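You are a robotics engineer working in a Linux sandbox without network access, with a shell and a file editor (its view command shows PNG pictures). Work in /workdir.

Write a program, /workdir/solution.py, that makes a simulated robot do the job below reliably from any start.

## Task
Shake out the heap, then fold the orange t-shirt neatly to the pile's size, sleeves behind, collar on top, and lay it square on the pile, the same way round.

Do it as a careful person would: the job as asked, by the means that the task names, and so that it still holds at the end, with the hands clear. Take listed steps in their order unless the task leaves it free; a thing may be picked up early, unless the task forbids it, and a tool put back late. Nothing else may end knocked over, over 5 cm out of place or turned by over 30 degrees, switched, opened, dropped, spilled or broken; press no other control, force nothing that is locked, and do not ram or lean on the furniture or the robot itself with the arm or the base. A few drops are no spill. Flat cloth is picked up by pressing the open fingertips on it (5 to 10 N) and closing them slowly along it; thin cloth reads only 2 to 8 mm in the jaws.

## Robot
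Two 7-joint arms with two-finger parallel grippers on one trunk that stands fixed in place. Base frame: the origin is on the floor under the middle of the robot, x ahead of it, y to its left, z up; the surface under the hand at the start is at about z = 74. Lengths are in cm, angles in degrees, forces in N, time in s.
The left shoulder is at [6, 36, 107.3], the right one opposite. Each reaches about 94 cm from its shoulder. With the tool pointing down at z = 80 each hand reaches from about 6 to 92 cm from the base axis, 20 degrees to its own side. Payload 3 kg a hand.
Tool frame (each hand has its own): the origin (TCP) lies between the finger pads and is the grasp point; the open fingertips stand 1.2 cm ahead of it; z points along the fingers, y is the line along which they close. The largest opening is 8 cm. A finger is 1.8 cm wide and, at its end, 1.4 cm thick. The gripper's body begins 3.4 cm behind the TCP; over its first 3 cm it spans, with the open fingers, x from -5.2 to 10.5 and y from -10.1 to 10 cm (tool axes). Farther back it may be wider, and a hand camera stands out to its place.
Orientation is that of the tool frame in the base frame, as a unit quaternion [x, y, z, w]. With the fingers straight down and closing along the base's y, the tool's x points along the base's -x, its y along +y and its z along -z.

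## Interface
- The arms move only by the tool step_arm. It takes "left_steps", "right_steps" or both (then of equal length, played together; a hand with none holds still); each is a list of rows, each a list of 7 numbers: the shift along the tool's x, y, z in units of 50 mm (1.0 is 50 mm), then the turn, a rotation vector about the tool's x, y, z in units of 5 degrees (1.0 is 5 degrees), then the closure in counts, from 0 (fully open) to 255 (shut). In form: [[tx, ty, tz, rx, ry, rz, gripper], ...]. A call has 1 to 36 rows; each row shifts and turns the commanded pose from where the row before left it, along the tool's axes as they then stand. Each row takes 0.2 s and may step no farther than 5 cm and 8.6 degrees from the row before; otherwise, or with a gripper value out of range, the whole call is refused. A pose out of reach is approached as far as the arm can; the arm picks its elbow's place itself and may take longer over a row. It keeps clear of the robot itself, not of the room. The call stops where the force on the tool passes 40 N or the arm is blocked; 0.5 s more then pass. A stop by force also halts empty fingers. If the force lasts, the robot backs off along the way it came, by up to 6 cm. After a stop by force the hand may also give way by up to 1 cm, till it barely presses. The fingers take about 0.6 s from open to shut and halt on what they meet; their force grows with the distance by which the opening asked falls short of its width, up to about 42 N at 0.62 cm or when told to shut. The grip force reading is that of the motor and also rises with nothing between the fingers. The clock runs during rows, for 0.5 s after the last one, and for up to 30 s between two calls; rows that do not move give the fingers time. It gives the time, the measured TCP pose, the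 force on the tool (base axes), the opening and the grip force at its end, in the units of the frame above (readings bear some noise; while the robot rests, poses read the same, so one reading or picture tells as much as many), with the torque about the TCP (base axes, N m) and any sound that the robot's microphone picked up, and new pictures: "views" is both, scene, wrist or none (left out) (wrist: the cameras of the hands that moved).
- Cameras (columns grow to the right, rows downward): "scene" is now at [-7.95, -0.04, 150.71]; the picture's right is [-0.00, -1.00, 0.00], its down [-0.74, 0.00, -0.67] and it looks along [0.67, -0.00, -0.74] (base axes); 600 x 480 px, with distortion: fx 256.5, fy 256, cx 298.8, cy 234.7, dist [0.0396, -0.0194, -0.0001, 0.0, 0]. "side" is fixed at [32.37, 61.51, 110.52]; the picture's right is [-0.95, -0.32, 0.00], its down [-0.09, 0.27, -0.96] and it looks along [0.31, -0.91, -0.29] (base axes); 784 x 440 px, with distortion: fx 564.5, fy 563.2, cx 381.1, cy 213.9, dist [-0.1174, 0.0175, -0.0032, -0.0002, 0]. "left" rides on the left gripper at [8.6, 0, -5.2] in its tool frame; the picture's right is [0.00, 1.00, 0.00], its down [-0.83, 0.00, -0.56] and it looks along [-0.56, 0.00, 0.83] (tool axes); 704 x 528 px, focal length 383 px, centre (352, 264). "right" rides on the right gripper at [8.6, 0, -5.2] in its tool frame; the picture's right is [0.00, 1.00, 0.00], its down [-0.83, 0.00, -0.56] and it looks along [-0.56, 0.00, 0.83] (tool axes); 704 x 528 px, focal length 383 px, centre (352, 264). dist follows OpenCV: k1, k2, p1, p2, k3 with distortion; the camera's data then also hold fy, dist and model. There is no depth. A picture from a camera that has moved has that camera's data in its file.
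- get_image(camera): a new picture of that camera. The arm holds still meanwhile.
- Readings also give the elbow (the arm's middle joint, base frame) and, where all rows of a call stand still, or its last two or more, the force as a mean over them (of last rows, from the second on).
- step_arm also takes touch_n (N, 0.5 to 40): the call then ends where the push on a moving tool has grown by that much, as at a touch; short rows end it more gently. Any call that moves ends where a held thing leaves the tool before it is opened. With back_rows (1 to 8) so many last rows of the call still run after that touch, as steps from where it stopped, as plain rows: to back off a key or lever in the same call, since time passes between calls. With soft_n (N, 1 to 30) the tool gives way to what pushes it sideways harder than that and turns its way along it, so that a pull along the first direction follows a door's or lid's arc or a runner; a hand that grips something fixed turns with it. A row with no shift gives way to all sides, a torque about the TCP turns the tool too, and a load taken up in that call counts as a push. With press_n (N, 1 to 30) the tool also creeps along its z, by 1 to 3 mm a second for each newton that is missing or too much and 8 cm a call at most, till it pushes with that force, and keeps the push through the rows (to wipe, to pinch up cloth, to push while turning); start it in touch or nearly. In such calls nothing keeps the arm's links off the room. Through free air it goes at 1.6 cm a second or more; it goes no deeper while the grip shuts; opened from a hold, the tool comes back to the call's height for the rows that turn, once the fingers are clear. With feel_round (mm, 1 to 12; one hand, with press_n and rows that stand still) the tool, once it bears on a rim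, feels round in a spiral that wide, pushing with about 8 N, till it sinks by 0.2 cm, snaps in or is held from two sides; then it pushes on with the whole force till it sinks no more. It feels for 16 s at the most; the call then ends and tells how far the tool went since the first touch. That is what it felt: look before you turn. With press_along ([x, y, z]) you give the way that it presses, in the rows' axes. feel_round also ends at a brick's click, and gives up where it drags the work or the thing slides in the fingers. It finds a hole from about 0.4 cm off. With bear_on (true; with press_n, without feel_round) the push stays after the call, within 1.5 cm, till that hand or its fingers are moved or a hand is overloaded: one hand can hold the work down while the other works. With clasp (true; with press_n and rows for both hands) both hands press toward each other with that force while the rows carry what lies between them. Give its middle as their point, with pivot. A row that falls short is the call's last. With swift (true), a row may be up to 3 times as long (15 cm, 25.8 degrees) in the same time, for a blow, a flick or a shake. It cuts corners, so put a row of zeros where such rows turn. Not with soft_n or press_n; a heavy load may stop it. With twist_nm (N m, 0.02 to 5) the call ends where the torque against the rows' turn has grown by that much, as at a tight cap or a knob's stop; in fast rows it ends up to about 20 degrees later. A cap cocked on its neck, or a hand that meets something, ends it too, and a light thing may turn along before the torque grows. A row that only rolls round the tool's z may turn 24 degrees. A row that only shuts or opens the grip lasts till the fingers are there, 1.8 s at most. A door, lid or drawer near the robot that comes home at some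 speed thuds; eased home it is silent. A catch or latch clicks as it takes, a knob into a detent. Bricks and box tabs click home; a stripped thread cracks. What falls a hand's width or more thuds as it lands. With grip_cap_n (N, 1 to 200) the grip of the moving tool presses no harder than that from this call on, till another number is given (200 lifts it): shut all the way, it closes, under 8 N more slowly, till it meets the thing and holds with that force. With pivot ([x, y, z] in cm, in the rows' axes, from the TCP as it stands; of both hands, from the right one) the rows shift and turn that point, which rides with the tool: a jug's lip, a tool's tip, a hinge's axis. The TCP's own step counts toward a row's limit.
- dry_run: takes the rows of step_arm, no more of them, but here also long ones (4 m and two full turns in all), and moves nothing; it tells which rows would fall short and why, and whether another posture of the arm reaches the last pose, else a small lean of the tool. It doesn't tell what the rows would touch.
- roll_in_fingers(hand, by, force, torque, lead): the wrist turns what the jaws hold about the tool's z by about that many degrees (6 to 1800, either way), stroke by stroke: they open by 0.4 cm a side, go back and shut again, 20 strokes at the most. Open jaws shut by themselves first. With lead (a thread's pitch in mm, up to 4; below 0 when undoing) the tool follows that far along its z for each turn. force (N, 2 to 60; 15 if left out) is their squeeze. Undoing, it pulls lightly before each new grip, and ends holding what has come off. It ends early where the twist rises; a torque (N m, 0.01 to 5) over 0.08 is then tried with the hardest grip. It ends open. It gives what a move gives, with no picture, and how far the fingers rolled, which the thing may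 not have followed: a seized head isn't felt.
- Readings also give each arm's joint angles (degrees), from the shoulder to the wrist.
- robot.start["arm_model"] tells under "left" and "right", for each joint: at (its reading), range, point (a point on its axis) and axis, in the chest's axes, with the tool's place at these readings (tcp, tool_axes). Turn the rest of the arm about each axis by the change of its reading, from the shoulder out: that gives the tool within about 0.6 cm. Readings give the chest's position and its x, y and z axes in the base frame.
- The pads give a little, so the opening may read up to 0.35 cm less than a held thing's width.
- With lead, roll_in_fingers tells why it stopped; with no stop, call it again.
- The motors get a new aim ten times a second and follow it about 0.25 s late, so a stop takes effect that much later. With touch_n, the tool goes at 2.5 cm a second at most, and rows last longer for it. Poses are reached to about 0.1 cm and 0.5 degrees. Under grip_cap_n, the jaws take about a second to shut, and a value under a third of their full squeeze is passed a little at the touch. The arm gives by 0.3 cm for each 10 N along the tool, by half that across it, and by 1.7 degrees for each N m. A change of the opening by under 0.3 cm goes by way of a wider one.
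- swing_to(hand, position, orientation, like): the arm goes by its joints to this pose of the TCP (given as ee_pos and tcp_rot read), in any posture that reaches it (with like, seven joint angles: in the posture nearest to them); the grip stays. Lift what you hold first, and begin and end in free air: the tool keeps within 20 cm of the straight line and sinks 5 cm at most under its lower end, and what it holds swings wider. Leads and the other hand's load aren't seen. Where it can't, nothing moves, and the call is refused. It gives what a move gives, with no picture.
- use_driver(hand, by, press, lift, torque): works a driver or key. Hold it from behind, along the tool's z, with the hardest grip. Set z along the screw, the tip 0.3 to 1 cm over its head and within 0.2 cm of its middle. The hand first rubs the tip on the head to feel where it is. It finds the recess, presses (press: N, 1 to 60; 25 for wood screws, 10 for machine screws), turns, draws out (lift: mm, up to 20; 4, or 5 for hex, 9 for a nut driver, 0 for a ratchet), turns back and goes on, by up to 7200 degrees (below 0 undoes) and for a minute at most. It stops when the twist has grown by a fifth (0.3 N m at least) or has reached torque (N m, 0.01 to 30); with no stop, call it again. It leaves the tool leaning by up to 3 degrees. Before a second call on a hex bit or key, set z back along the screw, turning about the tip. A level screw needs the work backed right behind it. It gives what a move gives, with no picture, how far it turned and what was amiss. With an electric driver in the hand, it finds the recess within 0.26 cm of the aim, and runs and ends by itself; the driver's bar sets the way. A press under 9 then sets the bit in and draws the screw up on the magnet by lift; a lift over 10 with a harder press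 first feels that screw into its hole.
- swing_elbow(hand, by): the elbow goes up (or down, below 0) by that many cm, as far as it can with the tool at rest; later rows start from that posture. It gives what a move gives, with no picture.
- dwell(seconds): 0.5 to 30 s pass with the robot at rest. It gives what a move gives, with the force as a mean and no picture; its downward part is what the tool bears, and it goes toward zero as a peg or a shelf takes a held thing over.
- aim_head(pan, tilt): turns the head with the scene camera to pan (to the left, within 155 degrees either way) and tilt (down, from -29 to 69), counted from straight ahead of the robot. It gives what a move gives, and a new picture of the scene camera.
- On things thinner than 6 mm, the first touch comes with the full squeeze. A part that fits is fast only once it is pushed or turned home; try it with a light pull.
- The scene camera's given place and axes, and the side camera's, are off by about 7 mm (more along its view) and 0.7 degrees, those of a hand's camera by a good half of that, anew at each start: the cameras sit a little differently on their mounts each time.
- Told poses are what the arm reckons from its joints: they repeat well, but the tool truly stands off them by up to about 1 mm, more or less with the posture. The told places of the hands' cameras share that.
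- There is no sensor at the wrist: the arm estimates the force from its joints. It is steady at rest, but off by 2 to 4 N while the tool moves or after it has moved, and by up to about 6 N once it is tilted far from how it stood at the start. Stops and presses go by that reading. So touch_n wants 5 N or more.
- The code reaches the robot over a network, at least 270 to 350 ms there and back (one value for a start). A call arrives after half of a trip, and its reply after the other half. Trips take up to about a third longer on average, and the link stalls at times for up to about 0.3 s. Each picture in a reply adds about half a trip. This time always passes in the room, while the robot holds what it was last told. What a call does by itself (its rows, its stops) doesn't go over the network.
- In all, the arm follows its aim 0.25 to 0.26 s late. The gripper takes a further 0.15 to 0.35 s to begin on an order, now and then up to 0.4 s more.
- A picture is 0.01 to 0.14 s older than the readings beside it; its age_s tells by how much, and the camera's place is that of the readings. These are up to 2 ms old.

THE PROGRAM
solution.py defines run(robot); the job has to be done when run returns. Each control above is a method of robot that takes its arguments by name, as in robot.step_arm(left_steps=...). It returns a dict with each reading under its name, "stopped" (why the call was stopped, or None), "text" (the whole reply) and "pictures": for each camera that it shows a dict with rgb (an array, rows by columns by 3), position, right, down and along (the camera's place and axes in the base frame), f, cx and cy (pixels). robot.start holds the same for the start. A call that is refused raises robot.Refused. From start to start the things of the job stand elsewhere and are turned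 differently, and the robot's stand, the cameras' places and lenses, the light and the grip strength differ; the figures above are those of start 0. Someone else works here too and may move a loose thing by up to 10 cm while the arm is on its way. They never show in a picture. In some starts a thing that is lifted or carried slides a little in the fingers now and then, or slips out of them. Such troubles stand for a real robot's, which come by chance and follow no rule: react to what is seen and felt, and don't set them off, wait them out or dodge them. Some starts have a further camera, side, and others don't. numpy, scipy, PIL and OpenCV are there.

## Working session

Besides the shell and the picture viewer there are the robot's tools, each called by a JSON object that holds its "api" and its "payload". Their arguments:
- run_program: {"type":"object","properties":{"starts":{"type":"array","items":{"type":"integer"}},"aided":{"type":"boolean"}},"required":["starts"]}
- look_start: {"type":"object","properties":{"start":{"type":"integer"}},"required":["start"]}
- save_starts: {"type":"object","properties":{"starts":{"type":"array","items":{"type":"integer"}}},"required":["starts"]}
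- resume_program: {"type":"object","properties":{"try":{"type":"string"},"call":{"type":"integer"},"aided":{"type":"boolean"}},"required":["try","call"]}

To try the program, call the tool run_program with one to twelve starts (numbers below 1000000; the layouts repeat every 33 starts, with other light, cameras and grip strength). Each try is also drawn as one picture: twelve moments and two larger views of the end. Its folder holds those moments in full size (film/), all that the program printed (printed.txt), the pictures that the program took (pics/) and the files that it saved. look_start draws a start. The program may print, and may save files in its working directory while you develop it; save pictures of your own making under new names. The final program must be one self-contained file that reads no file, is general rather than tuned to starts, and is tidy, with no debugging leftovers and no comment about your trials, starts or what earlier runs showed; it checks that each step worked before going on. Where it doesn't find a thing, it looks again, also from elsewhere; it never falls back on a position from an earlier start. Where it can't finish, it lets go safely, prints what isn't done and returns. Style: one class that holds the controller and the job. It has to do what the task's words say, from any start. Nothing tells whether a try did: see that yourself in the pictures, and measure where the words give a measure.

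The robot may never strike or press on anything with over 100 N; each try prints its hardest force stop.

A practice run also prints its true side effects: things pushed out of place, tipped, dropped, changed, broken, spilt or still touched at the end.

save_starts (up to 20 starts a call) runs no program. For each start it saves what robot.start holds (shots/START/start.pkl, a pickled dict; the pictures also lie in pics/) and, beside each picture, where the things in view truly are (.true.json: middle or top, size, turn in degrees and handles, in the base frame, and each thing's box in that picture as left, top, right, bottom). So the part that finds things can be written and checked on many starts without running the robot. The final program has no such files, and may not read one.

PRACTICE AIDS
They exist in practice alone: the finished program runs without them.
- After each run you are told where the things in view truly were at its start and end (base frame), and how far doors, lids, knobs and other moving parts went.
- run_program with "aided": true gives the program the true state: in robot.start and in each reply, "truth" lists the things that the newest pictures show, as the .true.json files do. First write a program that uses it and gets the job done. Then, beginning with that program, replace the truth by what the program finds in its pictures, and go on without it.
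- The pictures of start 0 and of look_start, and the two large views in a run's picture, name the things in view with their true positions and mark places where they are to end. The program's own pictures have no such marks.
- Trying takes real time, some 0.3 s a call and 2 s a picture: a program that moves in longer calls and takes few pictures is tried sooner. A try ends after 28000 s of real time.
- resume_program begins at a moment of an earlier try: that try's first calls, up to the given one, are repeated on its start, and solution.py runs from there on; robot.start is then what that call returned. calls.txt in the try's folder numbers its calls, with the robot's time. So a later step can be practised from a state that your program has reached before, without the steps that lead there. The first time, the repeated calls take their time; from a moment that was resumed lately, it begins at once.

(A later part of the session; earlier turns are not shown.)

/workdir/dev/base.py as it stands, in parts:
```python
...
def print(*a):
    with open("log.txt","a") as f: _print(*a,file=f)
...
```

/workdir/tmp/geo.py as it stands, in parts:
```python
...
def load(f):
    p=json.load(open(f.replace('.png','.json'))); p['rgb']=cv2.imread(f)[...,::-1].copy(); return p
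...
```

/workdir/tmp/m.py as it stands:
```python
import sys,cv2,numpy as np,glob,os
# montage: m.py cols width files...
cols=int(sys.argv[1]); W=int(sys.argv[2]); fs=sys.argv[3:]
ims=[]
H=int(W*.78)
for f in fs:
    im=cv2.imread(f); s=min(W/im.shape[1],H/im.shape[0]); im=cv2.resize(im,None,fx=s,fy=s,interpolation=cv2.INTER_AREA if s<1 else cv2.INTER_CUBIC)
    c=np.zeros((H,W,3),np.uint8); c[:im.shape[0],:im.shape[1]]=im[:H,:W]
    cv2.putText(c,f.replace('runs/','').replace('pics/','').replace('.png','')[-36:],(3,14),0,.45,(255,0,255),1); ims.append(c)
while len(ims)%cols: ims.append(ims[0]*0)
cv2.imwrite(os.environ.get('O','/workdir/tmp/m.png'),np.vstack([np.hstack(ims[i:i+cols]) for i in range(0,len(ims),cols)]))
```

```bash
cd /workdir; cat dev/dbg.py dev/keys.py dev/x1.py dev/mk.sh; cat tmp/g.py tmp/ed.py
```

```text
# ---------------------------------------------------------------- development wrapper
import time, traceback, inspect, pickle
T0 = time.time()
def log(*a):
    with open("log.txt", "a") as f: print(*a, file=f)
def brief(v):
    if isinstance(v, SimpleNamespace): return {k: brief(x) for k, x in vars(v).items() if np.size(x) < 5 and not isinstance(x, SimpleNamespace)}
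    if isinstance(v, (tuple, list)): return [brief(x) for x in v]
    if isinstance(v, dict): return {k: brief(x) for k, x in v.items()}
    try: return np.round(np.asarray(v, float), 2).tolist() if v is not None else None
    except Exception: return str(v)
class Spy:
    def __init__(s, robot): s.r = robot; s.start = robot.start; s.Refused = robot.Refused; s.n = 0
    def __getattr__(s, name):
        def call(**kw):
            try: r = getattr(s.r, name)(**kw)
            except s.Refused as e: log("REFUSED", name, e); raise
            s.n += 1
            who = [f.function for f in inspect.stack(0)[1:7] if f.function not in ("move", "wrapped", "<genexpr>")][0]
            if "time" in r:
                log(f"#{s.n} [{time.time()-T0:.0f}s t={r['time']}] {who}", *[f"| {h[0]} {np.round(r[h+'_ee_pos'],1).tolist()} F{np.round(r[h+'_force']).astype(int).tolist()} g{r[h+'_finger_gap']}/{r[h+'_gripper_force']:.0f} e{np.round(r[h+'_elbow']).astype(int).tolist()}" for h in HANDS if h + "_steps" in kw or kw.get("hand") == h], "STOP " + str(r["stopped"])[11:80] if r["stopped"] else "")
                s.text = r["text"]
            else: log(f"#{s.n} {name} {kw}")
            t = r.get("truth") if r.get("pictures") else None
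            for x in (t.get("things") if isinstance(t, dict) else t) or []:
                if "own_corners" in x: log("      truth", {k: v for k, v in x.items() if k in ("own_corners", "lies_open", "neck", "top_z")})
            return r
        return call
def traced(name):
    f = getattr(ShirtFolder, name)
    def wrapped(self, *a, **k):
        if name in ("pinch", "recover"): log("  >", name, brief(a), k)
        if name == "recover": log(self.robot.text[-300:])
        r = f(self, *a, **k)
        if r is not None: log("  <", name, brief(r))
        if name in ("survey", "find_pile"): log("  state", brief({k: v for k, v in vars(self).items() if k in ("pile", "pile_z", "camera_error", "table", "near_x", "work_y")}))
        if name in ("look", "find_pile") and r is not None:
            c = (self.near_x + 20, self.work_y) if name == "look" else self.pile.centre
            im = r.image.copy(); cv2.polylines(im, [to_pixels(r.outline).round().astype(np.int32)], True, (0, 0, 255), 1)
            self._v = (f"v{self.robot.n:03d}{name[0]}.jpg", im, to_pixels(c).astype(int)); draw(self, [])
        return r
    def pre(self, *a, **k):
        if name == "pinch" and hasattr(self, "_v") and a[0]: draw(self, [(g["at"], g["yaw"]) for g in a[0].values() if g])
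        return wrapped(self, *a, **k)
    setattr(ShirtFolder, name, pre)
def draw(self, grips):
    f, im, c = self._v
    for at, yaw in grips:
        cv2.line(im, *[tuple(to_pixels(at + s * direction(yaw + 90)).round().astype(int).tolist()) for s in (-2, 2)], (255, 0, 255), 2)
    cv2.imwrite(f, cv2.getRectSubPix(im, (460, 420), (float(c[0]), float(c[1])))[..., ::-1], [1, 92])
for n in ("survey", "find_pile", "look", "measure_flat", "measure_strip", "pinch", "recover"): traced(n)
def start_no(robot):
    return KEYS.get(str(np.round(robot.start["left_ee_pos"], 1).tolist()), -1)
def run(robot):
    try:
        log("start", start_no(robot)); experiment(Spy(robot), start_no(robot))
    except Exception as e:
        log(traceback.format_exc()); print("EXC", repr(e)[:150])
def experiment(robot, no): ShirtFolder(robot).run()
KEYS = {'[64.0, 19.0, 100.9]': 3, '[63.5, 22.4, 104.1]': 23, '[52.8, 26.1, 99.9]': 33, '[51.7, 31.7, 109.2]': 8, '[53.1, 25.5, 100.5]': 5, '[64.8, 11.4, 101.6]': 17, '[54.5, 29.9, 99.2]': 26, '[52.5, 29.2, 107.1]': 27, '[57.4, 38.9, 101.1]': 21, '[54.7, 38.3, 109.1]': 9, '[55.2, 21.5, 101.4]': 2, '[54.0, 18.1, 100.1]': 11, '[56.8, 17.9, 104.0]': 25, '[57.6, 18.4, 109.6]': 13, '[54.6, 27.5, 99.8]': 6, '[59.3, 27.8, 105.4]': 14, '[63.0, 2.8, 103.4]': 19, '[52.3, 8.1, 99.2]': 29, '[46.8, 22.7, 101.6]': 30, '[58.5, 20.9, 99.4]': 24, '[62.4, 4.4, 108.0]': 7, '[49.1, 19.8, 104.8]': 0, '[51.1, 27.5, 104.2]': 31, '[48.5, 23.6, 107.1]': 22, '[51.7, 28.6, 105.4]': 20, '[54.9, 21.5, 101.7]': 10, '[54.2, 15.2, 100.6]': 18, '[48.3, 21.9, 99.8]': 15, '[50.5, 21.5, 104.8]': 32, '[46.1, 31.9, 105.7]': 12, '[50.9, 19.2, 102.0]': 16, '[42.8, 29.2, 100.4]': 4, '[61.5, 31.0, 106.3]': 1, '[65.1, 25.1, 101.3]': 28, '[53.0, 20.8, 103.2]': 34}
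def experiment(robot, no):
    k = [0,3,6,7,11,15,19,21,24,29,4,17,13].index(no); v = k % 3; log("variant", v, "along", k // 6, "neck", k % 2)
    class V(ShirtFolder):
        ROUNDS = 8; NECK = k % 2
        def close(self, hands):
            E = lambda **w: {h: w for h in hands}
            if v == 0:
                self.move(E(by=(0, 0, -0.02), rows=3), E(by=(0, 0, -0.06), opening=0, rows=3), press_n=7, grip_cap_n=200)
                self.move(E(by=(0, 0, 0.4), rows=2), E(rows=4), grip_cap_n=30)
            elif v == 1:
                self.move(E(by=(0, 0, -0.02), rows=3), E(by=(0, 0, -0.06), opening=1.1 if max(self.opening[h] for h in hands) < 5 else 2, rows=3), press_n=7)
                self.move(E(by=(0, 0, 0.15), rows=2), E(opening=0), E(rows=2))
            else:
                self.move(E(by=(0, 0, -0.02), rows=3), E(by=(0, 0, -0.06), opening=0, rows=2), press_n=7)
                self.move(E(by=(0, 0, 0.2), rows=2), E(rows=2))
                weak = [h for h in hands if self.readings[h + "_gripper_force"] < 15]
                if weak: self.move({h: dict(opening=self.readings[h + "_finger_gap"] + .1) for h in weak}, {h: dict(opening=0) for h in weak}, {h: dict(rows=2) for h in weak})
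            self.check_hold(hands)
        def hem_grips(self, hem):
            if k // 6 == 0: return super().hem_grips(hem)
            edge = unit(hem[1].at - hem[0].at)
            return grips_at([end.at + 1.4 * way * edge + 1.2 * left_of(edge) for end, way in zip(hem, (1, -1))], [edge, edge], 90)
    V(robot).run()
#!/bin/bash
# mk.sh [experiment file]: builds the debug solution.py and runs it on the mock
cd /workdir
python3 - > dev/keys.py <<'P'
import pickle,glob,numpy as np
print("KEYS =",{str(np.round(pickle.load(open(f,'rb'))['left_ee_pos'],1).tolist()):int(f.split('/')[1]) for f in glob.glob('shots/*/start.pkl')})
P
cat dev/main.py dev/dbg.py dev/keys.py $1 > solution.py
import sys,cv2,numpy as np,glob,re
# g.py run [width] [pattern] [first:last] [starts]: one row of look pictures for each start
run=sys.argv[1]; W=int(sys.argv[2]) if sys.argv[2:] else 230; pat=sys.argv[3] if sys.argv[3:] else 'v*l.jpg'; sl=eval('np.s_[%s]'%(sys.argv[4] if sys.argv[4:] else ':'))
rows=[]
for d in sorted(glob.glob(f'/workdir/runs/{run}_start*'),key=lambda d:int(d.split('start')[1])):
    no=d.split('start')[1]
    if sys.argv[5:] and no not in sys.argv[5].split(','): continue
    r=[]
    for f in sorted(glob.glob(d+'/'+pat))[sl]:
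        im=cv2.resize(cv2.imread(f),(W,W*42//46),interpolation=cv2.INTER_AREA); cv2.putText(im,no+':'+f.split('/')[-1][1:-4],(2,12),0,.45,(255,255,255),1); r.append(im)
    if r: rows.append(r)
n=max(map(len,rows)); rows=[np.hstack(r+[r[0]*0]*(n-len(r))) for r in rows]
k=max(1,1900//rows[0].shape[1])
while len(rows)%k and len(rows)>k: rows.append(rows[0]*0)
cv2.imwrite('/workdir/tmp/m.png',np.vstack([np.hstack(rows[i:i+k]) for i in range(0,len(rows),k)]))
import re
F='/workdir/dev/main.py'
class Ed:
    def __enter__(s): s.t=open(F).read(); return s
    def __exit__(s,e,*a):
        if not e: open(F,'w').write(s.t)
    def rep(s,a,b):
        assert s.t.count(a)==1,(s.t.count(a),a); s.t=s.t.replace(a,b)
    def fn(s,name,new):
        m=re.search(r'^( *)def %s\('%name,s.t,re.M); ind=m.group(1)
        e=re.compile(r'\n\n+(?= {0,%d}\S)'%len(ind)).search(s.t,m.end()); e=e.start() if e else len(s.t)
        s.t=s.t[:m.start()]+new.strip('\n')+s.t[e:] if new.strip() else s.t[:m.start()]+s.t[e:].lstrip('\n')
```

```bash
cd /workdir; sed -n 318,394p dev/main.py; for s in 7 19 29 3 11 15 24 17; do echo "== $s $(grep variant runs/013_start$s/log.txt)"; grep -E "\] (close|check_hold)" runs/013_start$s/log.txt | sed -E 's/\[[0-9]+s t=[0-9.]+\]//; s/ e\[[^]]*\]//g; s/ \[[-0-9., ]*, ([0-9.]+)\] F/ z\1 F/g' | cut -c1-150 | head -24; done
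```

```text
    def pinch(self, grips, width=4.0, clear=4.5):
        """Pinches the cloth at {hand: waypoint}, feeling down from `clear` over the table."""
        if not grips or not all(grips.values()):
            raise RuntimeError("the cloth lies out of reach")
        for hand in set(HANDS) - set(grips):
            self.park(hand)
        self.move({hand: dict(grip, z=TABLE_Z + clear + 7, opening=width) for hand, grip in grips.items()},
                  {hand: dict(z=TABLE_Z + clear) for hand in grips})
        self.move({hand: dict(z=TABLE_Z + 0.6) for hand in grips}, pace=1, touch_n=6)
        self.close(grips)

    def close(self, hands):
        self.move({hand: dict(by=(0, 0, -0.02), rows=3) for hand in hands},
                  {hand: dict(by=(0, 0, -0.06), opening=0, rows=3) for hand in hands},
                  {hand: dict(rows=1) for hand in hands}, press_n=7)
        self.move({hand: dict(by=(0, 0, 0.4), rows=2) for hand in hands},
                  {hand: dict(rows=2) for hand in hands})
        self.check_hold(hands)

    def check_hold(self, hands):
        if any(self.readings[hand + "_finger_gap"] < 0.08 for hand in hands):
            raise RuntimeError("the cloth is not in the fingers")

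    def let_go(self, hands, away=(0, 0)):
        """Opens the fingers, strokes the pinched edge flat along `away` and rises."""
        poses = {hand: self.pose(hand) for hand in hands}
        self.move({hand: dict(opening=2.0) for hand in hands},
                  {hand: dict(rows=2) for hand in hands},
                  *[{hand: spot(hand, pose[:2] + np.multiply(away, 4.5), pose[2] + rise, pose[4:6], rows=4)
                     for hand, pose in poses.items()} for rise in (0.3, 7)],
                  {hand: spot(hand, np.array([np.clip(pose[0], 48, 66), pose[1]]), max(pose[2], TABLE_Z + 24))
                   for hand, pose in poses.items()})

    def shake(self, hands):
        stroke = np.array([-7, 0, -7])
        strokes = [{hand: dict(by=way * stroke) for hand in hands} for way in (1, 0, -1, 0)]
        self.move(*strokes * 2, pace=12, swift=True)
        self.check_hold(hands)

    def span(self):
        return float(np.linalg.norm(self.pose("left")[:2] - self.pose("right")[:2]))

    def abreast(self, middle, z, span, lean=(0, 0), share=1.0):
        """A leg that carries the hands, `span` apart, that share of the way to side by side."""
        poses = [self.pose(hand) for hand in HANDS]
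        line = nearest_turn(heading(poses[0] - poses[1]), 90, 360)
        turn = share * (90 - line)
        middle = np.multiply(share, middle) + (1 - share) * (poses[0] + poses[1])[:2] / 2
        return {hand: spot(hand, middle + side * span * direction(line + turn), z, lean, yaw=pose[3] + turn)
                for hand, pose, side in zip(HANDS, poses, (0.5, -0.5))}

    def lift(self, drop):
        """Raises what both hands hold till it hangs free, `drop` long, before the robot."""
        self.move({hand: dict(by=(0, 0, 6)) for hand in HANDS},
                  *[self.abreast((58, self.work_y), TABLE_Z + (drop + 9) * share ** 0.5, self.span(), share=share)
                    for share in (0.25, 0.5, 0.75, 1)])
        self.check_hold(HANDS)

    def lay_down(self, drop, span, forward=False):
        """Draws what hangs from both hands out on the table. Gives the places where they let go."""
        sideways = abs(self.work_y) + SHOULDER["left"][1] - span / 2
        far = min(self.near_x + 44, SHOULDER["left"][0] + np.sqrt(88 ** 2 - sideways ** 2))
        start, end, way = (self.near_x, far - 5, 1) if forward else (far, self.near_x, -1)
        self.move(self.abreast((start, self.work_y), TABLE_Z + drop + 2, span),
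                  self.abreast((start + 9 * way, self.work_y), TABLE_Z + drop - 4, span),
                  self.abreast((end, self.work_y), TABLE_Z + 2.6, span, (0 if forward else 16, 0)))
        self.check_hold(HANDS)
        places = {hand: self.pose(hand)[:2] for hand in HANDS}
        self.let_go(HANDS, (way, 0))
        return places

    # Looking

    def picture_from(self, hand, at, turn=0):
        """A picture from a hand's camera, looking straight down on a point."""
        yaw = VIEW_YAW[hand] + turn
        side = direction(yaw + 180)
== 7 variant 0 along 0 neck 1
#22  close | l z76.3 F[-2, 0, 6] g0.41/36 
#23  close | l z76.4 F[-3, -1, 2] g0.41/37 
#33  close | l z75.9 F[-4, 1, 8] g0.49/37 | r z75.5 F[-1, 1, 6] g0.46/7 
#34  close | l z76.0 F[-2, 1, 1] g0.49/37 | r z75.7 F[0, 2, 0] g0.35/37 
#47  close | l z75.7 F[0, 1, 7] g0.7/37 | r z75.8 F[2, 1, 8] g0.38/37 
#48  close | l z75.9 F[-2, 1, 0] g0.7/37 | r z76.0 F[1, 2, 2] g0.35/37 
#61  close | l z76.0 F[1, 4, 7] g0.23/37 | r z75.5 F[-3, 2, 6] g0.52/9 
#62  close | l z76.2 F[-1, 3, 0] g0.23/37 | r z75.6 F[-2, 2, 1] g0.41/35 
#75  close | l z75.6 F[-2, 2, 8] g0.46/8 | r z75.5 F[-2, 0, 7] g0.49/8 
#76  close | l z75.7 F[-2, 1, 2] g0.38/37 | r z75.8 F[0, 1, -2] g0.38/36 
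#89  close | l z75.6 F[-4, 0, 7] g0.41/4 | r z75.6 F[-1, 4, 6] g0.29/37 
#90  close | l z75.6 F[-1, 1, 0] g0.26/37 | r z75.6 F[0, 4, 2] g0.29/37 
#103  close | l z75.7 F[-1, 3, 8] g0.46/7 | r z75.8 F[-2, 0, 8] g0.43/37 
#104  close | l z75.8 F[-1, 3, 2] g0.29/37 | r z76.0 F[-1, 1, 0] g0.41/37 
#114  close | l z75.6 F[-2, 2, 7] g0.41/7 | r z75.7 F[0, 1, 7] g0.41/10 
#115  close | l z75.6 F[-2, 0, 0] g0.32/37 | r z75.8 F[2, 1, 1] g0.32/36 
#124  close | l z75.8 F[-3, -1, 7] g0.0/29 
#125  close | l z75.9 F[-3, 2, 0] g0.0/29 
== 19 variant 0 along 1 neck 0
#21  close | l z76.3 F[0, -3, 7] g0.64/6 
#22  close | l z76.4 F[2, -1, 2] g0.42/24 
#32  close | l z76.4 F[-1, 2, 7] g0.62/8 | r z75.5 F[1, 0, 7] g0.4/6 
#33  close | l z76.6 F[0, -1, 2] g0.42/24 | r z75.6 F[1, 0, 2] g0.4/6 
#46  close | l z75.5 F[-1, 1, 7] g0.49/4 | r z75.7 F[0, 0, 8] g0.38/24 
#47  close | l z75.7 F[-1, -1, 1] g0.48/4 | r z76.0 F[0, 0, 2] g0.38/24 
#60  close | l z75.6 F[1, 1, 6] g0.44/8 | r z75.5 F[0, 1, 7] g0.49/6 
#61  close | l z75.8 F[0, -1, 1] g0.43/7 | r z75.8 F[0, 0, 1] g0.49/6 
#74  close | l z75.5 F[0, 0, 7] g0.45/24 | r z75.5 F[0, -2, 7] g0.48/5 
#75  close | l z75.8 F[0, 0, 2] g0.45/24 | r z75.8 F[1, 0, 2] g0.45/4 
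#88  close | l z75.8 F[2, -1, 7] g0.62/6 | r z75.5 F[1, 0, 7] g0.52/4 
#89  close | l z75.9 F[0, -1, 1] g0.62/6 | r z75.6 F[2, -1, 3] g0.51/2 
== 29 variant 0 along 1 neck 1
#21  close | l z76.2 F[0, -3, 8] g0.38/31 
#22  close | l z76.3 F[0, -3, 2] g0.37/30 
#32  close | l z76.1 F[-2, 1, 7] g0.42/33 | r z75.6 F[0, -1, 7] g0.45/5 
#33  close | l z76.4 F[0, 0, 0] g0.42/33 | r z75.6 F[0, 1, 2] g0.43/5 
#46  close | l z75.6 F[-1, 0, 3] g2.62/1 | r z75.4 F[0, 0, 0] g2.7/0 STOP row 4 (right hand): the force on the tool passed its limit at 40 N (t
#55  close | l z75.6 F[1, 0, 7] g0.51/6 | r z75.4 F[-1, -2, 8] g0.48/4 
#56  close | l z75.8 F[0, 0, 0] g0.5/6 | r z75.6 F[1, 0, 0] g0.5/4 
#69  close | l z75.6 F[-2, -1, 5] g0.54/5 | r z75.4 F[-5, 1, 9] g0.45/10 
#70  close | l z75.9 F[-1, -1, -1] g0.51/3 | r z75.5 F[-1, 1, 0] g0.45/10 
#83  close | l z75.5 F[-1, 0, 7] g0.48/4 | r z75.6 F[1, -1, 7] g0.18/33 
#84  close | l z75.6 F[0, -2, 1] g0.46/3 | r z75.7 F[1, 0, 1] g0.16/33 
#97  close | l z75.7 F[2, 0, 7] g0.22/33 | r z75.6 F[-2, 0, 7] g0.5/5 
#98  close | l z75.8 F[0, 0, 0] g0.22/33 | r z75.7 F[0, 1, 2] g0.48/4 
#111  close | l z75.9 F[0, -2, 7] g0.46/4 | r z75.6 F[0, 1, 7] g0.42/6 
#112  close | l z76.2 F[0, -1, 1] g0.29/32 | r z75.7 F[1, 1, 0] g0.4/5 
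== 3 variant 1 along 0 neck 1
#22  close | l z76.2 F[1, -4, 7] g1.83/2 
#23  close | l z76.3 F[-1, -1, 6] g0.48/9 
#33  close | l z75.5 F[2, 0, 7] g1.13/2 | r z75.5 F[1, 2, 7] g1.11/2 
#34  close | l z75.5 F[2, -2, 5] g0.4/33 | r z75.6 F[1, 1, 4] g0.44/8 
#47  close | l z75.7 F[-3, 0, 9] g1.17/2 | r z75.3 F[-2, 3, 6] g1.05/0 
#48  close | l z75.7 F[-1, 1, 7] g0.43/11 | r z75.3 F[-1, 1, 1] g0.45/11 
#61  close | l z76.2 F[-1, -1, 6] g1.1/2 | r z75.3 F[-2, -1, 9] g1.09/2 
#62  close | l z76.2 F[-2, 0, 5] g0.36/11 | r z75.3 F[-1, 1, 3] g0.44/10 
#75  close | l z75.8 F[1, -3, 7] g1.11/2 | r z75.5 F[-4, 3, 6] g1.09/2 
#76  close | l z75.9 F[0, -3, 6] g0.46/9 | r z75.6 F[0, 2, 5] g0.42/9 
#89  close | l z75.6 F[2, -2, 9] g1.12/2 | r z75.5 F[2, 4, 7] g1.1/2 
#90  close | l z75.6 F[1, -3, 5] g0.35/11 | r z75.5 F[2, 4, 5] g0.41/8 
#103  close | l z75.5 F[0, -2, 4] g1.07/1 | r z75.5 F[1, 4, 5] g1.08/1 
#104  close | l z75.6 F[0, -2, 2] g0.3/7 | r z75.5 F[-1, 4, 6] g0.35/33 
#117  close | l z75.6 F[1, 1, 7] g1.06/1 | r z75.5 F[1, 1, 6] g1.03/0 
#118  close | l z75.6 F[0, 0, 4] g0.32/33 | r z75.5 F[2, 0, 5] g0.38/10 
#128  close | l z75.5 F[-1, -2, 4] g1.06/0 | r z75.5 F[-3, 0, 10] g1.06/1 
#129  close | l z75.6 F[-2, -1, 5] g0.39/10 | r z75.5 F[-2, 0, 4] g0.3/16 
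#138  close | l z75.7 F[0, -2, 7] g1.03/0 
#139  close | l z75.7 F[0, -1, 4] g0.12/1 
== 11 variant 1 along 0 neck 0
#22  close | l z76.2 F[0, 1, 8] g2.3/0 
#23  close | l z76.3 F[1, -2, 4] g0.46/14 
#33  close | l z75.6 F[2, -1, 8] g1.06/3 | r z75.6 F[0, 0, 6] g1.04/1 
#34  close | l z75.6 F[3, 0, 6] g0.53/28 | r z75.6 F[-1, 0, 5] g0.3/42 
#47  close | l z75.7 F[0, 2, 7] g1.08/1 | r z75.3 F[-2, 0, 9] g1.46/1 
#48  close | l z75.8 F[1, 1, 5] g0.25/42 | r z75.4 F[-2, 1, 5] g0.3/42 
#61  close | l z75.6 F[0, 0, 6] g1.06/1 | r z75.4 F[-3, 3, 7] g1.06/1 
#62  close | l z75.6 F[1, -3, 2] g0.32/8 | r z75.4 F[-2, 3, 5] g0.42/12 
#75  close | l z75.6 F[2, 1, 6] g1.08/2 | r z75.8 F[-1, 0, 6] g1.12/3 
#76  close | l z75.6 F[1, 1, 4] g0.36/10 | r z75.8 F[-1, 0, 5] g0.36/13 
#86  close | l z75.6 F[-1, -1, 7] g1.08/1 | r z75.5 F[-2, 2, 6] g1.1/1 
#87  close | l z75.6 F[0, -1, 6] g0.4/9 | r z75.6 F[0, 1, 5] g0.19/7 
#97  close | r z75.7 F[0, 2, 9] g1.16/2 
#98  close | r z75.7 F[0, 2, 6] g0.36/11 
#110  close | r z76.0 F[-1, 2, 7] g2.03/1 
#111  close | r z76.1 F[1, 1, 6] g0.68/21 
== 15 variant 2 along 0 neck 1
#22  close | l z76.2 F[0, -3, 7] g0.48/10 
#23  close | l z76.3 F[-2, -4, 5] g0.48/9 
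#24  close | l z76.4 F[-2, 0, 1] g0.35/42 
#34  close | l z75.9 F[-3, -1, 8] g0.44/10 | r z75.6 F[0, 0, 7] g0.32/42 
#35  close | l z76.0 F[-1, -1, 4] g0.44/10 | r z75.6 F[0, 0, 6] g0.32/42 
#36  close | l z76.0 F[-1, -1, 3] g0.37/42 
#49  close | l z75.6 F[-1, -3, 9] g0.46/13 | r z75.8 F[2, 0, 6] g0.53/29 
#50  close | l z75.7 F[0, -2, 3] g0.46/13 | r z75.9 F[2, 1, 2] g0.53/30 
#51  close | l z75.7 F[2, -1, 3] g0.39/42 
#64  close | l z75.5 F[2, -4, 6] g0.3/42 | r z75.5 F[-2, 2, 7] g0.39/16 
#65  close | l z75.5 F[0, -3, 5] g0.3/42 | r z75.5 F[0, 3, 4] g0.39/16 
#78  close | l z75.6 F[0, 0, 7] g0.39/10 | r z75.8 F[1, 2, 7] g0.35/42 
#79  close | l z75.6 F[0, 0, 4] g0.39/9 | r z75.8 F[1, 1, 3] g0.35/41 
#80  close | l z75.6 F[0, -1, 4] g0.3/42 
#90  close | l z75.5 F[-3, -2, 7] g0.35/10 | r z75.8 F[0, -1, 6] g0.32/6 
#91  close | l z75.5 F[-2, -3, 3] g0.35/10 | r z75.8 F[1, 0, 4] g0.32/6 
#92  close | l z75.6 F[-1, -3, 0] g0.28/42 | r z75.9 F[2, 1, 2] g0.21/42 
#101  close | l z75.7 F[-2, -1, 7] g0.14/1 
#102  close | l z75.8 F[-1, 0, 2] g0.14/1 
#103  close | l z75.8 F[-2, -1, 1] g0.14/0 
== 24 variant 2 along 1 neck 0
#22  close | l z76.3 F[-1, -3, 7] g0.74/6 
#23  close | l z76.4 F[1, -2, 4] g0.68/4 
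#24  close | l z76.4 F[0, -2, 4] g0.43/33 
#34  close | l z75.5 F[0, -2, 7] g0.31/9 | r z75.6 F[-4, -1, 7] g0.37/33 
#35  close | l z75.5 F[1, -1, 3] g0.31/8 | r z75.6 F[-3, 1, 5] g0.37/33 
#36  close | l z75.5 F[1, 0, 3] g0.25/33 
#49  close | l z75.5 F[2, -4, 7] g0.34/32 | r z75.6 F[-1, 1, 6] g0.28/33 
#50  close | l z75.6 F[1, -4, 3] g0.34/33 | r z75.6 F[-1, 1, 4] g0.28/33 
#63  close | l z75.5 F[-1, 0, 8] g0.31/33 | r z75.7 F[-2, -2, 8] g0.47/21 
#64  close | l z75.6 F[0, -2, 3] g0.31/33 | r z75.8 F[0, -2, 5] g0.43/21 
#74  close | l z75.5 F[-2, 1, 9] g0.31/4 | r z75.6 F[-3, 1, 7] g0.12/0 
#75  close | l z75.5 F[0, -1, 4] g0.31/4 | r z75.6 F[-3, 2, 2] g0.12/0 
#76  close | l z75.6 F[0, 0, 2] g0.25/34 | r z75.6 F[-2, 1, 2] g0.12/0 
== 17 variant 2 along 1 neck 1
#22  close | l z76.2 F[-1, 1, 8] g0.76/5 
#23  close | l z76.3 F[0, 0, 4] g0.72/4 
#24  close | l z76.6 F[0, -1, 1] g0.44/27 
#34  close | l z76.0 F[-1, 2, 10] g0.52/27 | r z75.6 F[-1, 2, 7] g0.4/6 
#35  close | l z76.0 F[-1, 2, 5] g0.52/27 | r z75.6 F[0, 2, 5] g0.4/6 
#36  close | r z75.6 F[0, 1, 2] g0.32/27 
#49  close | l z75.5 F[1, -3, 7] g0.32/9 | r z75.5 F[-2, 2, 7] g0.4/9 
#50  close | l z75.6 F[1, -3, 1] g0.32/9 | r z75.6 F[-1, 2, 4] g0.4/9 
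#51  close | l z75.6 F[-1, -3, 3] g0.24/26 | r z75.6 F[-2, 1, -1] g0.36/27 
#64  close | l z75.6 F[-3, 0, 2] g2.0/1 | r z75.4 F[-1, 1, 1] g1.08/1 STOP row 4 (right hand): the force on the tool passed its limit at 40 N (t
#73  close | l z75.5 F[0, 2, 8] g0.4/27 | r z75.6 F[-2, -1, 9] g0.4/27 
#74  close | l z75.6 F[1, 1, 5] g0.4/28 | r z75.6 F[-2, -1, 4] g0.4/27 
#87  close | l z75.6 F[0, 2, 7] g0.36/27 | r z75.5 F[0, 1, 7] g0.4/27 
#88  close | l z75.6 F[-1, 1, 2] g0.36/27 | r z75.6 F[0, 0, 4] g0.4/27 
#101  close | l z75.5 F[-2, -2, 7] g0.36/27 | r z75.6 F[-1, 3, 7] g0.36/27 
#102  close | l z75.6 F[-1, -2, 3] g0.36/26 | r z75.6 F[0, 4, 4] g0.36/27 
#115  close | l z75.5 F[-3, 0, 7] g0.44/27 | r z75.5 F[-4, 1, 8] g0.36/27 
#116  close | l z75.5 F[-2, 1, 5] g0.44/28 | r z75.6 F[-2, 2, 4] g0.36/27 
```

```bash
cd /workdir; ls runs/013_start3 runs/013_start3/pics | head -70; tail -22 runs/013_start3/log.txt | cut -c1-330; python3 tmp/m.py 3 460 runs/013_start3/v114l.jpg runs/013_start3/v125l.jpg runs/013_start3/v135l.jpg runs/013_start3/v0*f.jpg runs/013_start11/v09*l.jpg runs/013_start11/v10*l.jpg
```

```text
runs/013_start3:
calls.txt
film
film.png
log.txt
pics
printed.txt
solution.py
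v012f.jpg
v019l.jpg
v030l.jpg
v044l.jpg
v058l.jpg
v072l.jpg
v086l.jpg
v100l.jpg
v114l.jpg
v125l.jpg
v135l.jpg
v144l.jpg
v148f.jpg

runs/013_start3/pics:
000_left.json
000_left.png
000_right.json
000_right.png
000_scene.json
000_scene.png
000_side.json
000_side.png
001_scene.json
001_scene.png
005_right.json
005_right.png
007_right.json
007_right.png
016_right.json
016_right.png
020_left.json
020_left.png
022_left.json
022_left.png
025_left.json
025_left.png
041_left.json
041_left.png
061_left.json
061_left.png
080_left.json
080_left.png
098_left.json
098_left.png
115_left.json
115_left.png
133_left.json
133_left.png
149_left.json
149_left.png
162_left.json
162_left.png
173_left.json
173_left.png
184_left.json
184_left.png
188_right.json
188_right.png
  > pinch [{'right': None}] {'width': 6, 'clear': 6}
Traceback (most recent call last):
  File "solution.py", line 724, in run
    log("start", start_no(robot)); experiment(Spy(robot), start_no(robot))
                                   ~~~~~~~~~~^^^^^^^^^^^^^^^^^^^^^^^^^^^^^
  File "solution.py", line 751, in experiment
    V(robot).run()
    ~~~~~~~~~~~~^^
  File "solution.py", line 661, in run
    self.carry(self.fold_in_half(self.measure_strip(to_collar)))
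    ~~~~~~~~~~^^^^^^^^^^^^^^^^^^^^^^^^^^^^^^^^^^^^^^^^^^^^^^^^^^
  File "solution.py", line 640, in carry
    self.pinch({"right": grip_at("right", grip, nearest_turn(heading(packet.axis) + 90, 90, 360))}, width=6, clear=6)
    ~~~~~~~~~~^^^^^^^^^^^^^^^^^^^^^^^^^^^^^^^^^^^^^^^^^^^^^^^^^^^^^^^^^^^^^^^^^^^^^^^^^^^^^^^^^^^^^^^^^^^^^^^^^^^^^^^
  File "solution.py", line 712, in pre
    return wrapped(self, *a, **k)
  File "solution.py", line 702, in wrapped
    r = f(self, *a, **k)
  File "solution.py", line 321, in pinch
    raise RuntimeError("the cloth lies out of reach")
RuntimeError: the cloth lies out of reach
```

View /workdir/tmp/m.png

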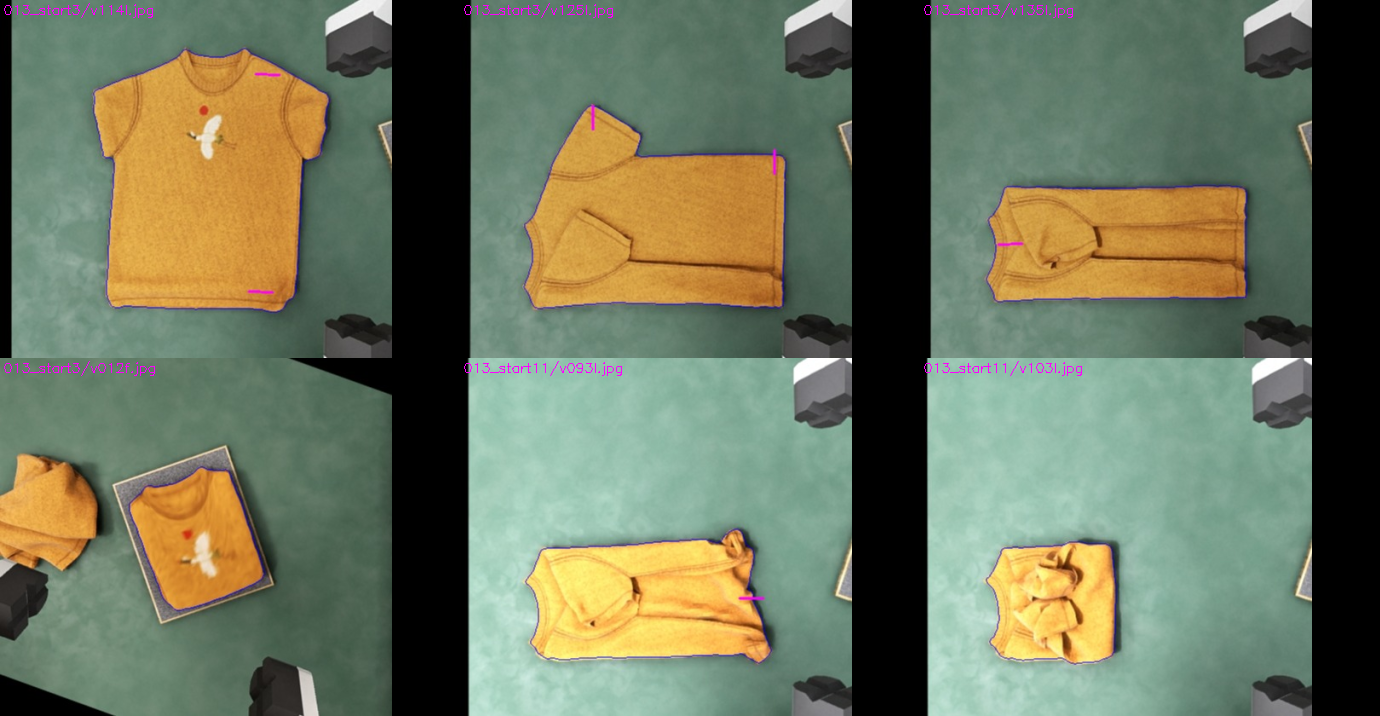

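```bash
cd /workdir; cat tmp/kin.py; python3 - <<'P'
import json,glob
tab=json.load(open('tmp/tab.json'))
print(type(tab), list(tab.items())[:2] if isinstance(tab,dict) else tab[:2])
f=glob.glob('shots/3/pics/*scene.true.json')[0]
print(open(f).read()[:2500])
P
```

```text
import numpy as np,pickle,sys
sys.path.insert(0,'/workdir/dev')
from base import down,Rot
M=pickle.load(open('/workdir/shots/0/start.pkl','rb'))['arm_model']
def fk(h,q):
    m=M[h]; R=np.eye(3); t=np.zeros(3); P=[];A=[]
    for p,a,q0,qq in zip(m['point'],m['axis'],m['at'],q):
        p=np.array(p)+[0,0,107.3]; a=np.array(a); P.append(R@p+t); A.append(R@a)
        r=Rot.from_rotvec(a/np.linalg.norm(a)*np.radians(qq-q0)).as_matrix()
        t=t+R@(p-r@p); R=R@r
    return R@(np.array(m['tcp'])+[0,0,107.3])+t, R@np.array(m['tool_axes']).T, np.array(P),np.array(A)
def ik(h,p,R,q=None):
    m=M[h]; q=np.array(m['at'] if q is None else q,float); lo,hi=np.array(m['range']).T
    for i in range(150):
        t,r,P,A=fk(h,q); e=np.r_[(p-t)/30,(R*Rot.from_matrix(r).inv()).as_rotvec()]
        if np.linalg.norm(e)<1e-3: break
        J=np.vstack([np.cross(A,t-P).T/30,A.T]); d=J.T@np.linalg.solve(J@J.T+.002*np.eye(6),e)
        d*=min(1,.12/np.abs(d).max()); q=np.clip(q+np.degrees(d),lo,hi)
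    return q,np.linalg.norm(e),P
if __name__=='__main__':
    for z in (75.5,90,105,115,125,135,145):
      out=[]
      for pitch in(-25,0,20,40,60):
        ok=[r for r in range(20,104,2) if ik('right',np.array([6+r,-36,z]),down(0,pitch))[1]<.005]
        out.append((pitch,ok[0],ok[-1]) if ok else None)
      print(z,out)
    for p,R in [((55,15,95),down(60,90)),((50,5,95),down(60,90)),((55,15,95),down(70,60)),((45,-5,95),down(50,70))]:
        q,e,P=ik('right',np.array(p),R); print(q.round(),e,P[[3,4,6]].round())
<class 'dict'> [('0', [[31.0, 114.5, -62.5, 69.5], [63.5, -30.5], 7.0]), ('1', [[23.951963424682617, 105.4229736328125, -64.61407470703125, 65.17276000976562], [57.4, -38.6], 15.0])]
{"time_s": 0.0, "things": [{"name": "orange painting t-shirt", "centre": [64.0, -0.1, 76.2], "corners": [[53.3, -3.3, 75.5], [65.7, -9.4, 75.6], [74.1, 4.5, 75.0], [56.9, 10.7, 74.6]], "top_z": 80.5, "own_corners": [[59.4, -3.1, 74.3], [64.3, 0.6, 74.2], [68.1, -5.7, 74.1], [58.0, 10.7, 74.2]], "lies_open": 0.22, "neck": [68.1, 4.1, 74.2], "box": [268, 214, 331, 262]}, {"name": "folded orange t-shirt", "centre": [59.7, -27.4, 78.1], "size": [18.9, 22.9, 2.1], "yaw": -69.0, "tilt": 0, "foot_top_z": [77.1, 79.2], "box": [349, 217, 426, 272]}, {"name": "folded orange t-shirt", "centre": [60.5, -26.6, 76.0], "size": [18.9, 22.9, 2.1], "yaw": -72.0, "tilt": 0, "foot_top_z": [74.8, 77.2], "box": [346, 230, 420, 276]}, {"name": "shirt pile board", "centre": [60.0, -26.8, 74.5], "size": [22.0, 27.0, 1.0], "yaw": -70.0, "tilt": 0, "foot_top_z": [74.0, 75.0], "box": [335, 216, 434, 290]}]}
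```

```bash
cd /workdir; python3 - <<'P'
import json,glob,numpy as np
tab=json.load(open('tmp/tab.json'))
R=[]
for k in range(33):
    t=json.load(open(glob.glob(f'shots/{k}/pics/*scene.true.json')[0]))['things']
    p=[x for x in t if x['name'].startswith('folded')][0]
    R.append((p['centre'][1],k,p['centre'][0],p['yaw']+90,np.round(tab[str(k)][0]).tolist(),t[0]['centre'][:2]))
for r in sorted(R): print(r)
import pickle
M=pickle.load(open('shots/0/start.pkl','rb'))['arm_model']
print(M['right'])
P
cp runs/013_start3/pics/000_side.png tmp/a.png; ls runs/013_start3/film; python3 tmp/m.py 3 600 runs/013_start3/film/*{04,08,09,10}* tmp/a.png
```

```text
(-62.7, 19, 62.6, 9.0, [30.0, 109.0, -90.0, 36.0], [66.4, -24.4])
(-48.9, 7, 68.0, 29.0, [34.0, 113.0, -83.0, 43.0], [70.6, -18.7])
(-48.6, 29, 68.5, 6.0, [35.0, 118.0, -77.0, 55.0], [66.8, -9.0])
(-39.5, 17, 64.3, -29.0, [28.0, 110.0, -75.0, 54.0], [62.0, -9.4])
(-38.6, 1, 57.4, 15.0, [24.0, 105.0, -65.0, 65.0], [60.0, 1.5])
(-36.2, 18, 56.4, -26.0, [26.0, 108.0, -68.0, 63.0], [61.9, -4.6])
(-36.0, 13, 65.7, 20.0, [29.0, 110.0, -63.0, 65.0], [69.5, 0.9])
(-35.9, 23, 56.1, -19.0, [24.0, 104.0, -64.0, 64.0], [65.9, 0.5])
(-35.9, 28, 58.8, 7.0, [24.0, 104.0, -64.0, 64.0], [66.5, 2.0])
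(-35.0, 25, 61.4, -7.0, [28.0, 108.0, -64.0, 64.0], [68.8, 0.2])
(-34.0, 30, 59.3, 1.0, [24.0, 107.0, -65.0, 66.0], [62.3, -0.5])
(-33.4, 20, 56.3, 14.0, [24.0, 105.0, -60.0, 70.0], [63.0, 4.9])
(-32.3, 22, 58.7, -11.0, [24.0, 106.0, -60.0, 70.0], [62.2, 5.3])
(-32.0, 16, 59.7, 13.0, [24.0, 104.0, -64.0, 65.0], [65.0, 0.0])
(-31.9, 5, 58.1, -4.0, [24.0, 106.0, -66.0, 65.0], [63.1, -0.5])
(-31.5, 26, 58.4, 7.0, [26.0, 107.0, -60.0, 70.0], [61.0, 5.6])
(-30.5, 0, 63.5, 7.0, [31.0, 114.0, -62.0, 70.0], [63.2, 6.9])
(-28.5, 27, 58.3, -25.0, [24.0, 107.0, -60.0, 71.0], [65.8, 4.7])
(-28.1, 15, 58.8, -32.0, [24.0, 106.0, -66.0, 64.0], [64.6, 0.3])
(-27.5, 10, 64.6, 0.0, [29.0, 109.0, -58.0, 69.0], [63.5, 4.1])
(-27.4, 3, 59.7, 21.0, [25.0, 106.0, -63.0, 65.0], [64.0, -0.1])
(-27.2, 24, 56.1, -4.0, [25.0, 105.0, -64.0, 62.0], [52.9, 0.7])
(-27.2, 32, 61.8, 19.0, [29.0, 109.0, -59.0, 68.0], [59.2, 5.4])
(-26.7, 9, 59.3, -4.0, [26.0, 110.0, -57.0, 75.0], [58.0, 10.5])
(-26.6, 8, 62.7, 15.0, [29.0, 109.0, -56.0, 70.0], [66.5, 10.2])
(-26.2, 2, 55.5, -17.0, [25.0, 105.0, -65.0, 63.0], [58.7, -0.4])
(-26.1, 11, 59.0, -17.0, [23.0, 102.0, -65.0, 62.0], [56.2, -0.5])
(-24.5, 4, 55.9, -5.0, [0.0, 130.0, -110.0, 110.0], [58.6, 9.6])
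(-24.1, 31, 59.0, 27.0, [24.0, 106.0, -62.0, 68.0], [64.3, 6.9])
(-23.1, 14, 62.7, -8.0, [30.0, 112.0, -62.0, 67.0], [63.4, 4.7])
(-22.6, 6, 68.0, 30.0, [35.0, 117.0, -56.0, 74.0], [69.1, 10.4])
(-22.3, 12, 64.3, 13.0, [29.0, 110.0, -54.0, 76.0], [66.7, 10.1])
(-17.8, 21, 61.3, -21.0, [0.0, 130.0, -110.0, 110.0], [61.0, 9.7])
{'at': [9.77, -6.75, 5.49, 135.94, 0.8, 50.97, 14.73], 'range': [[-164.0, 164.0], [-99.0, 99.0], [-164.0, 164.0], [6.0, 174.0], [-164.0, 164.0], [-33.0, 179.0], [-209.0, 119.0]], 'point': [[6.0, -36.0, 0.0], [6.0, -36.0, 0.0], [2.34, -36.63, 31.38], [10.24, -34.47, 32.35], [44.03, -25.48, 14.45], [44.03, -25.48, 14.45], [52.51, -23.26, 3.72]], 'axis': [[0.0, 0.0, 1.0], [-0.1698, 0.9855, 0.0], [-0.1158, -0.0199, 0.9931], [-0.2626, 0.9648, -0.0112], [0.7493, 0.1966, -0.6324], [-0.254, 0.9672, -0.0004], [-0.0032, -0.0012, -1.0]], 'slides': [False, False, False, False, False, False, False], 'tcp': [52.48, -23.27, -6.28], 'tool_axes': [[-1.0, 0.0002, 0.0032], [0.0002, 1.0, -0.0012], [-0.0032, -0.0012, -1.0]]}
00_0s.png
01_17s.png
02_47s.png
03_71s.png
04_95s.png
05_125s.png
06_166s.png
07_209s.png
08_264s.png
09_315s.png
10_395s.png
11_477s.png
```

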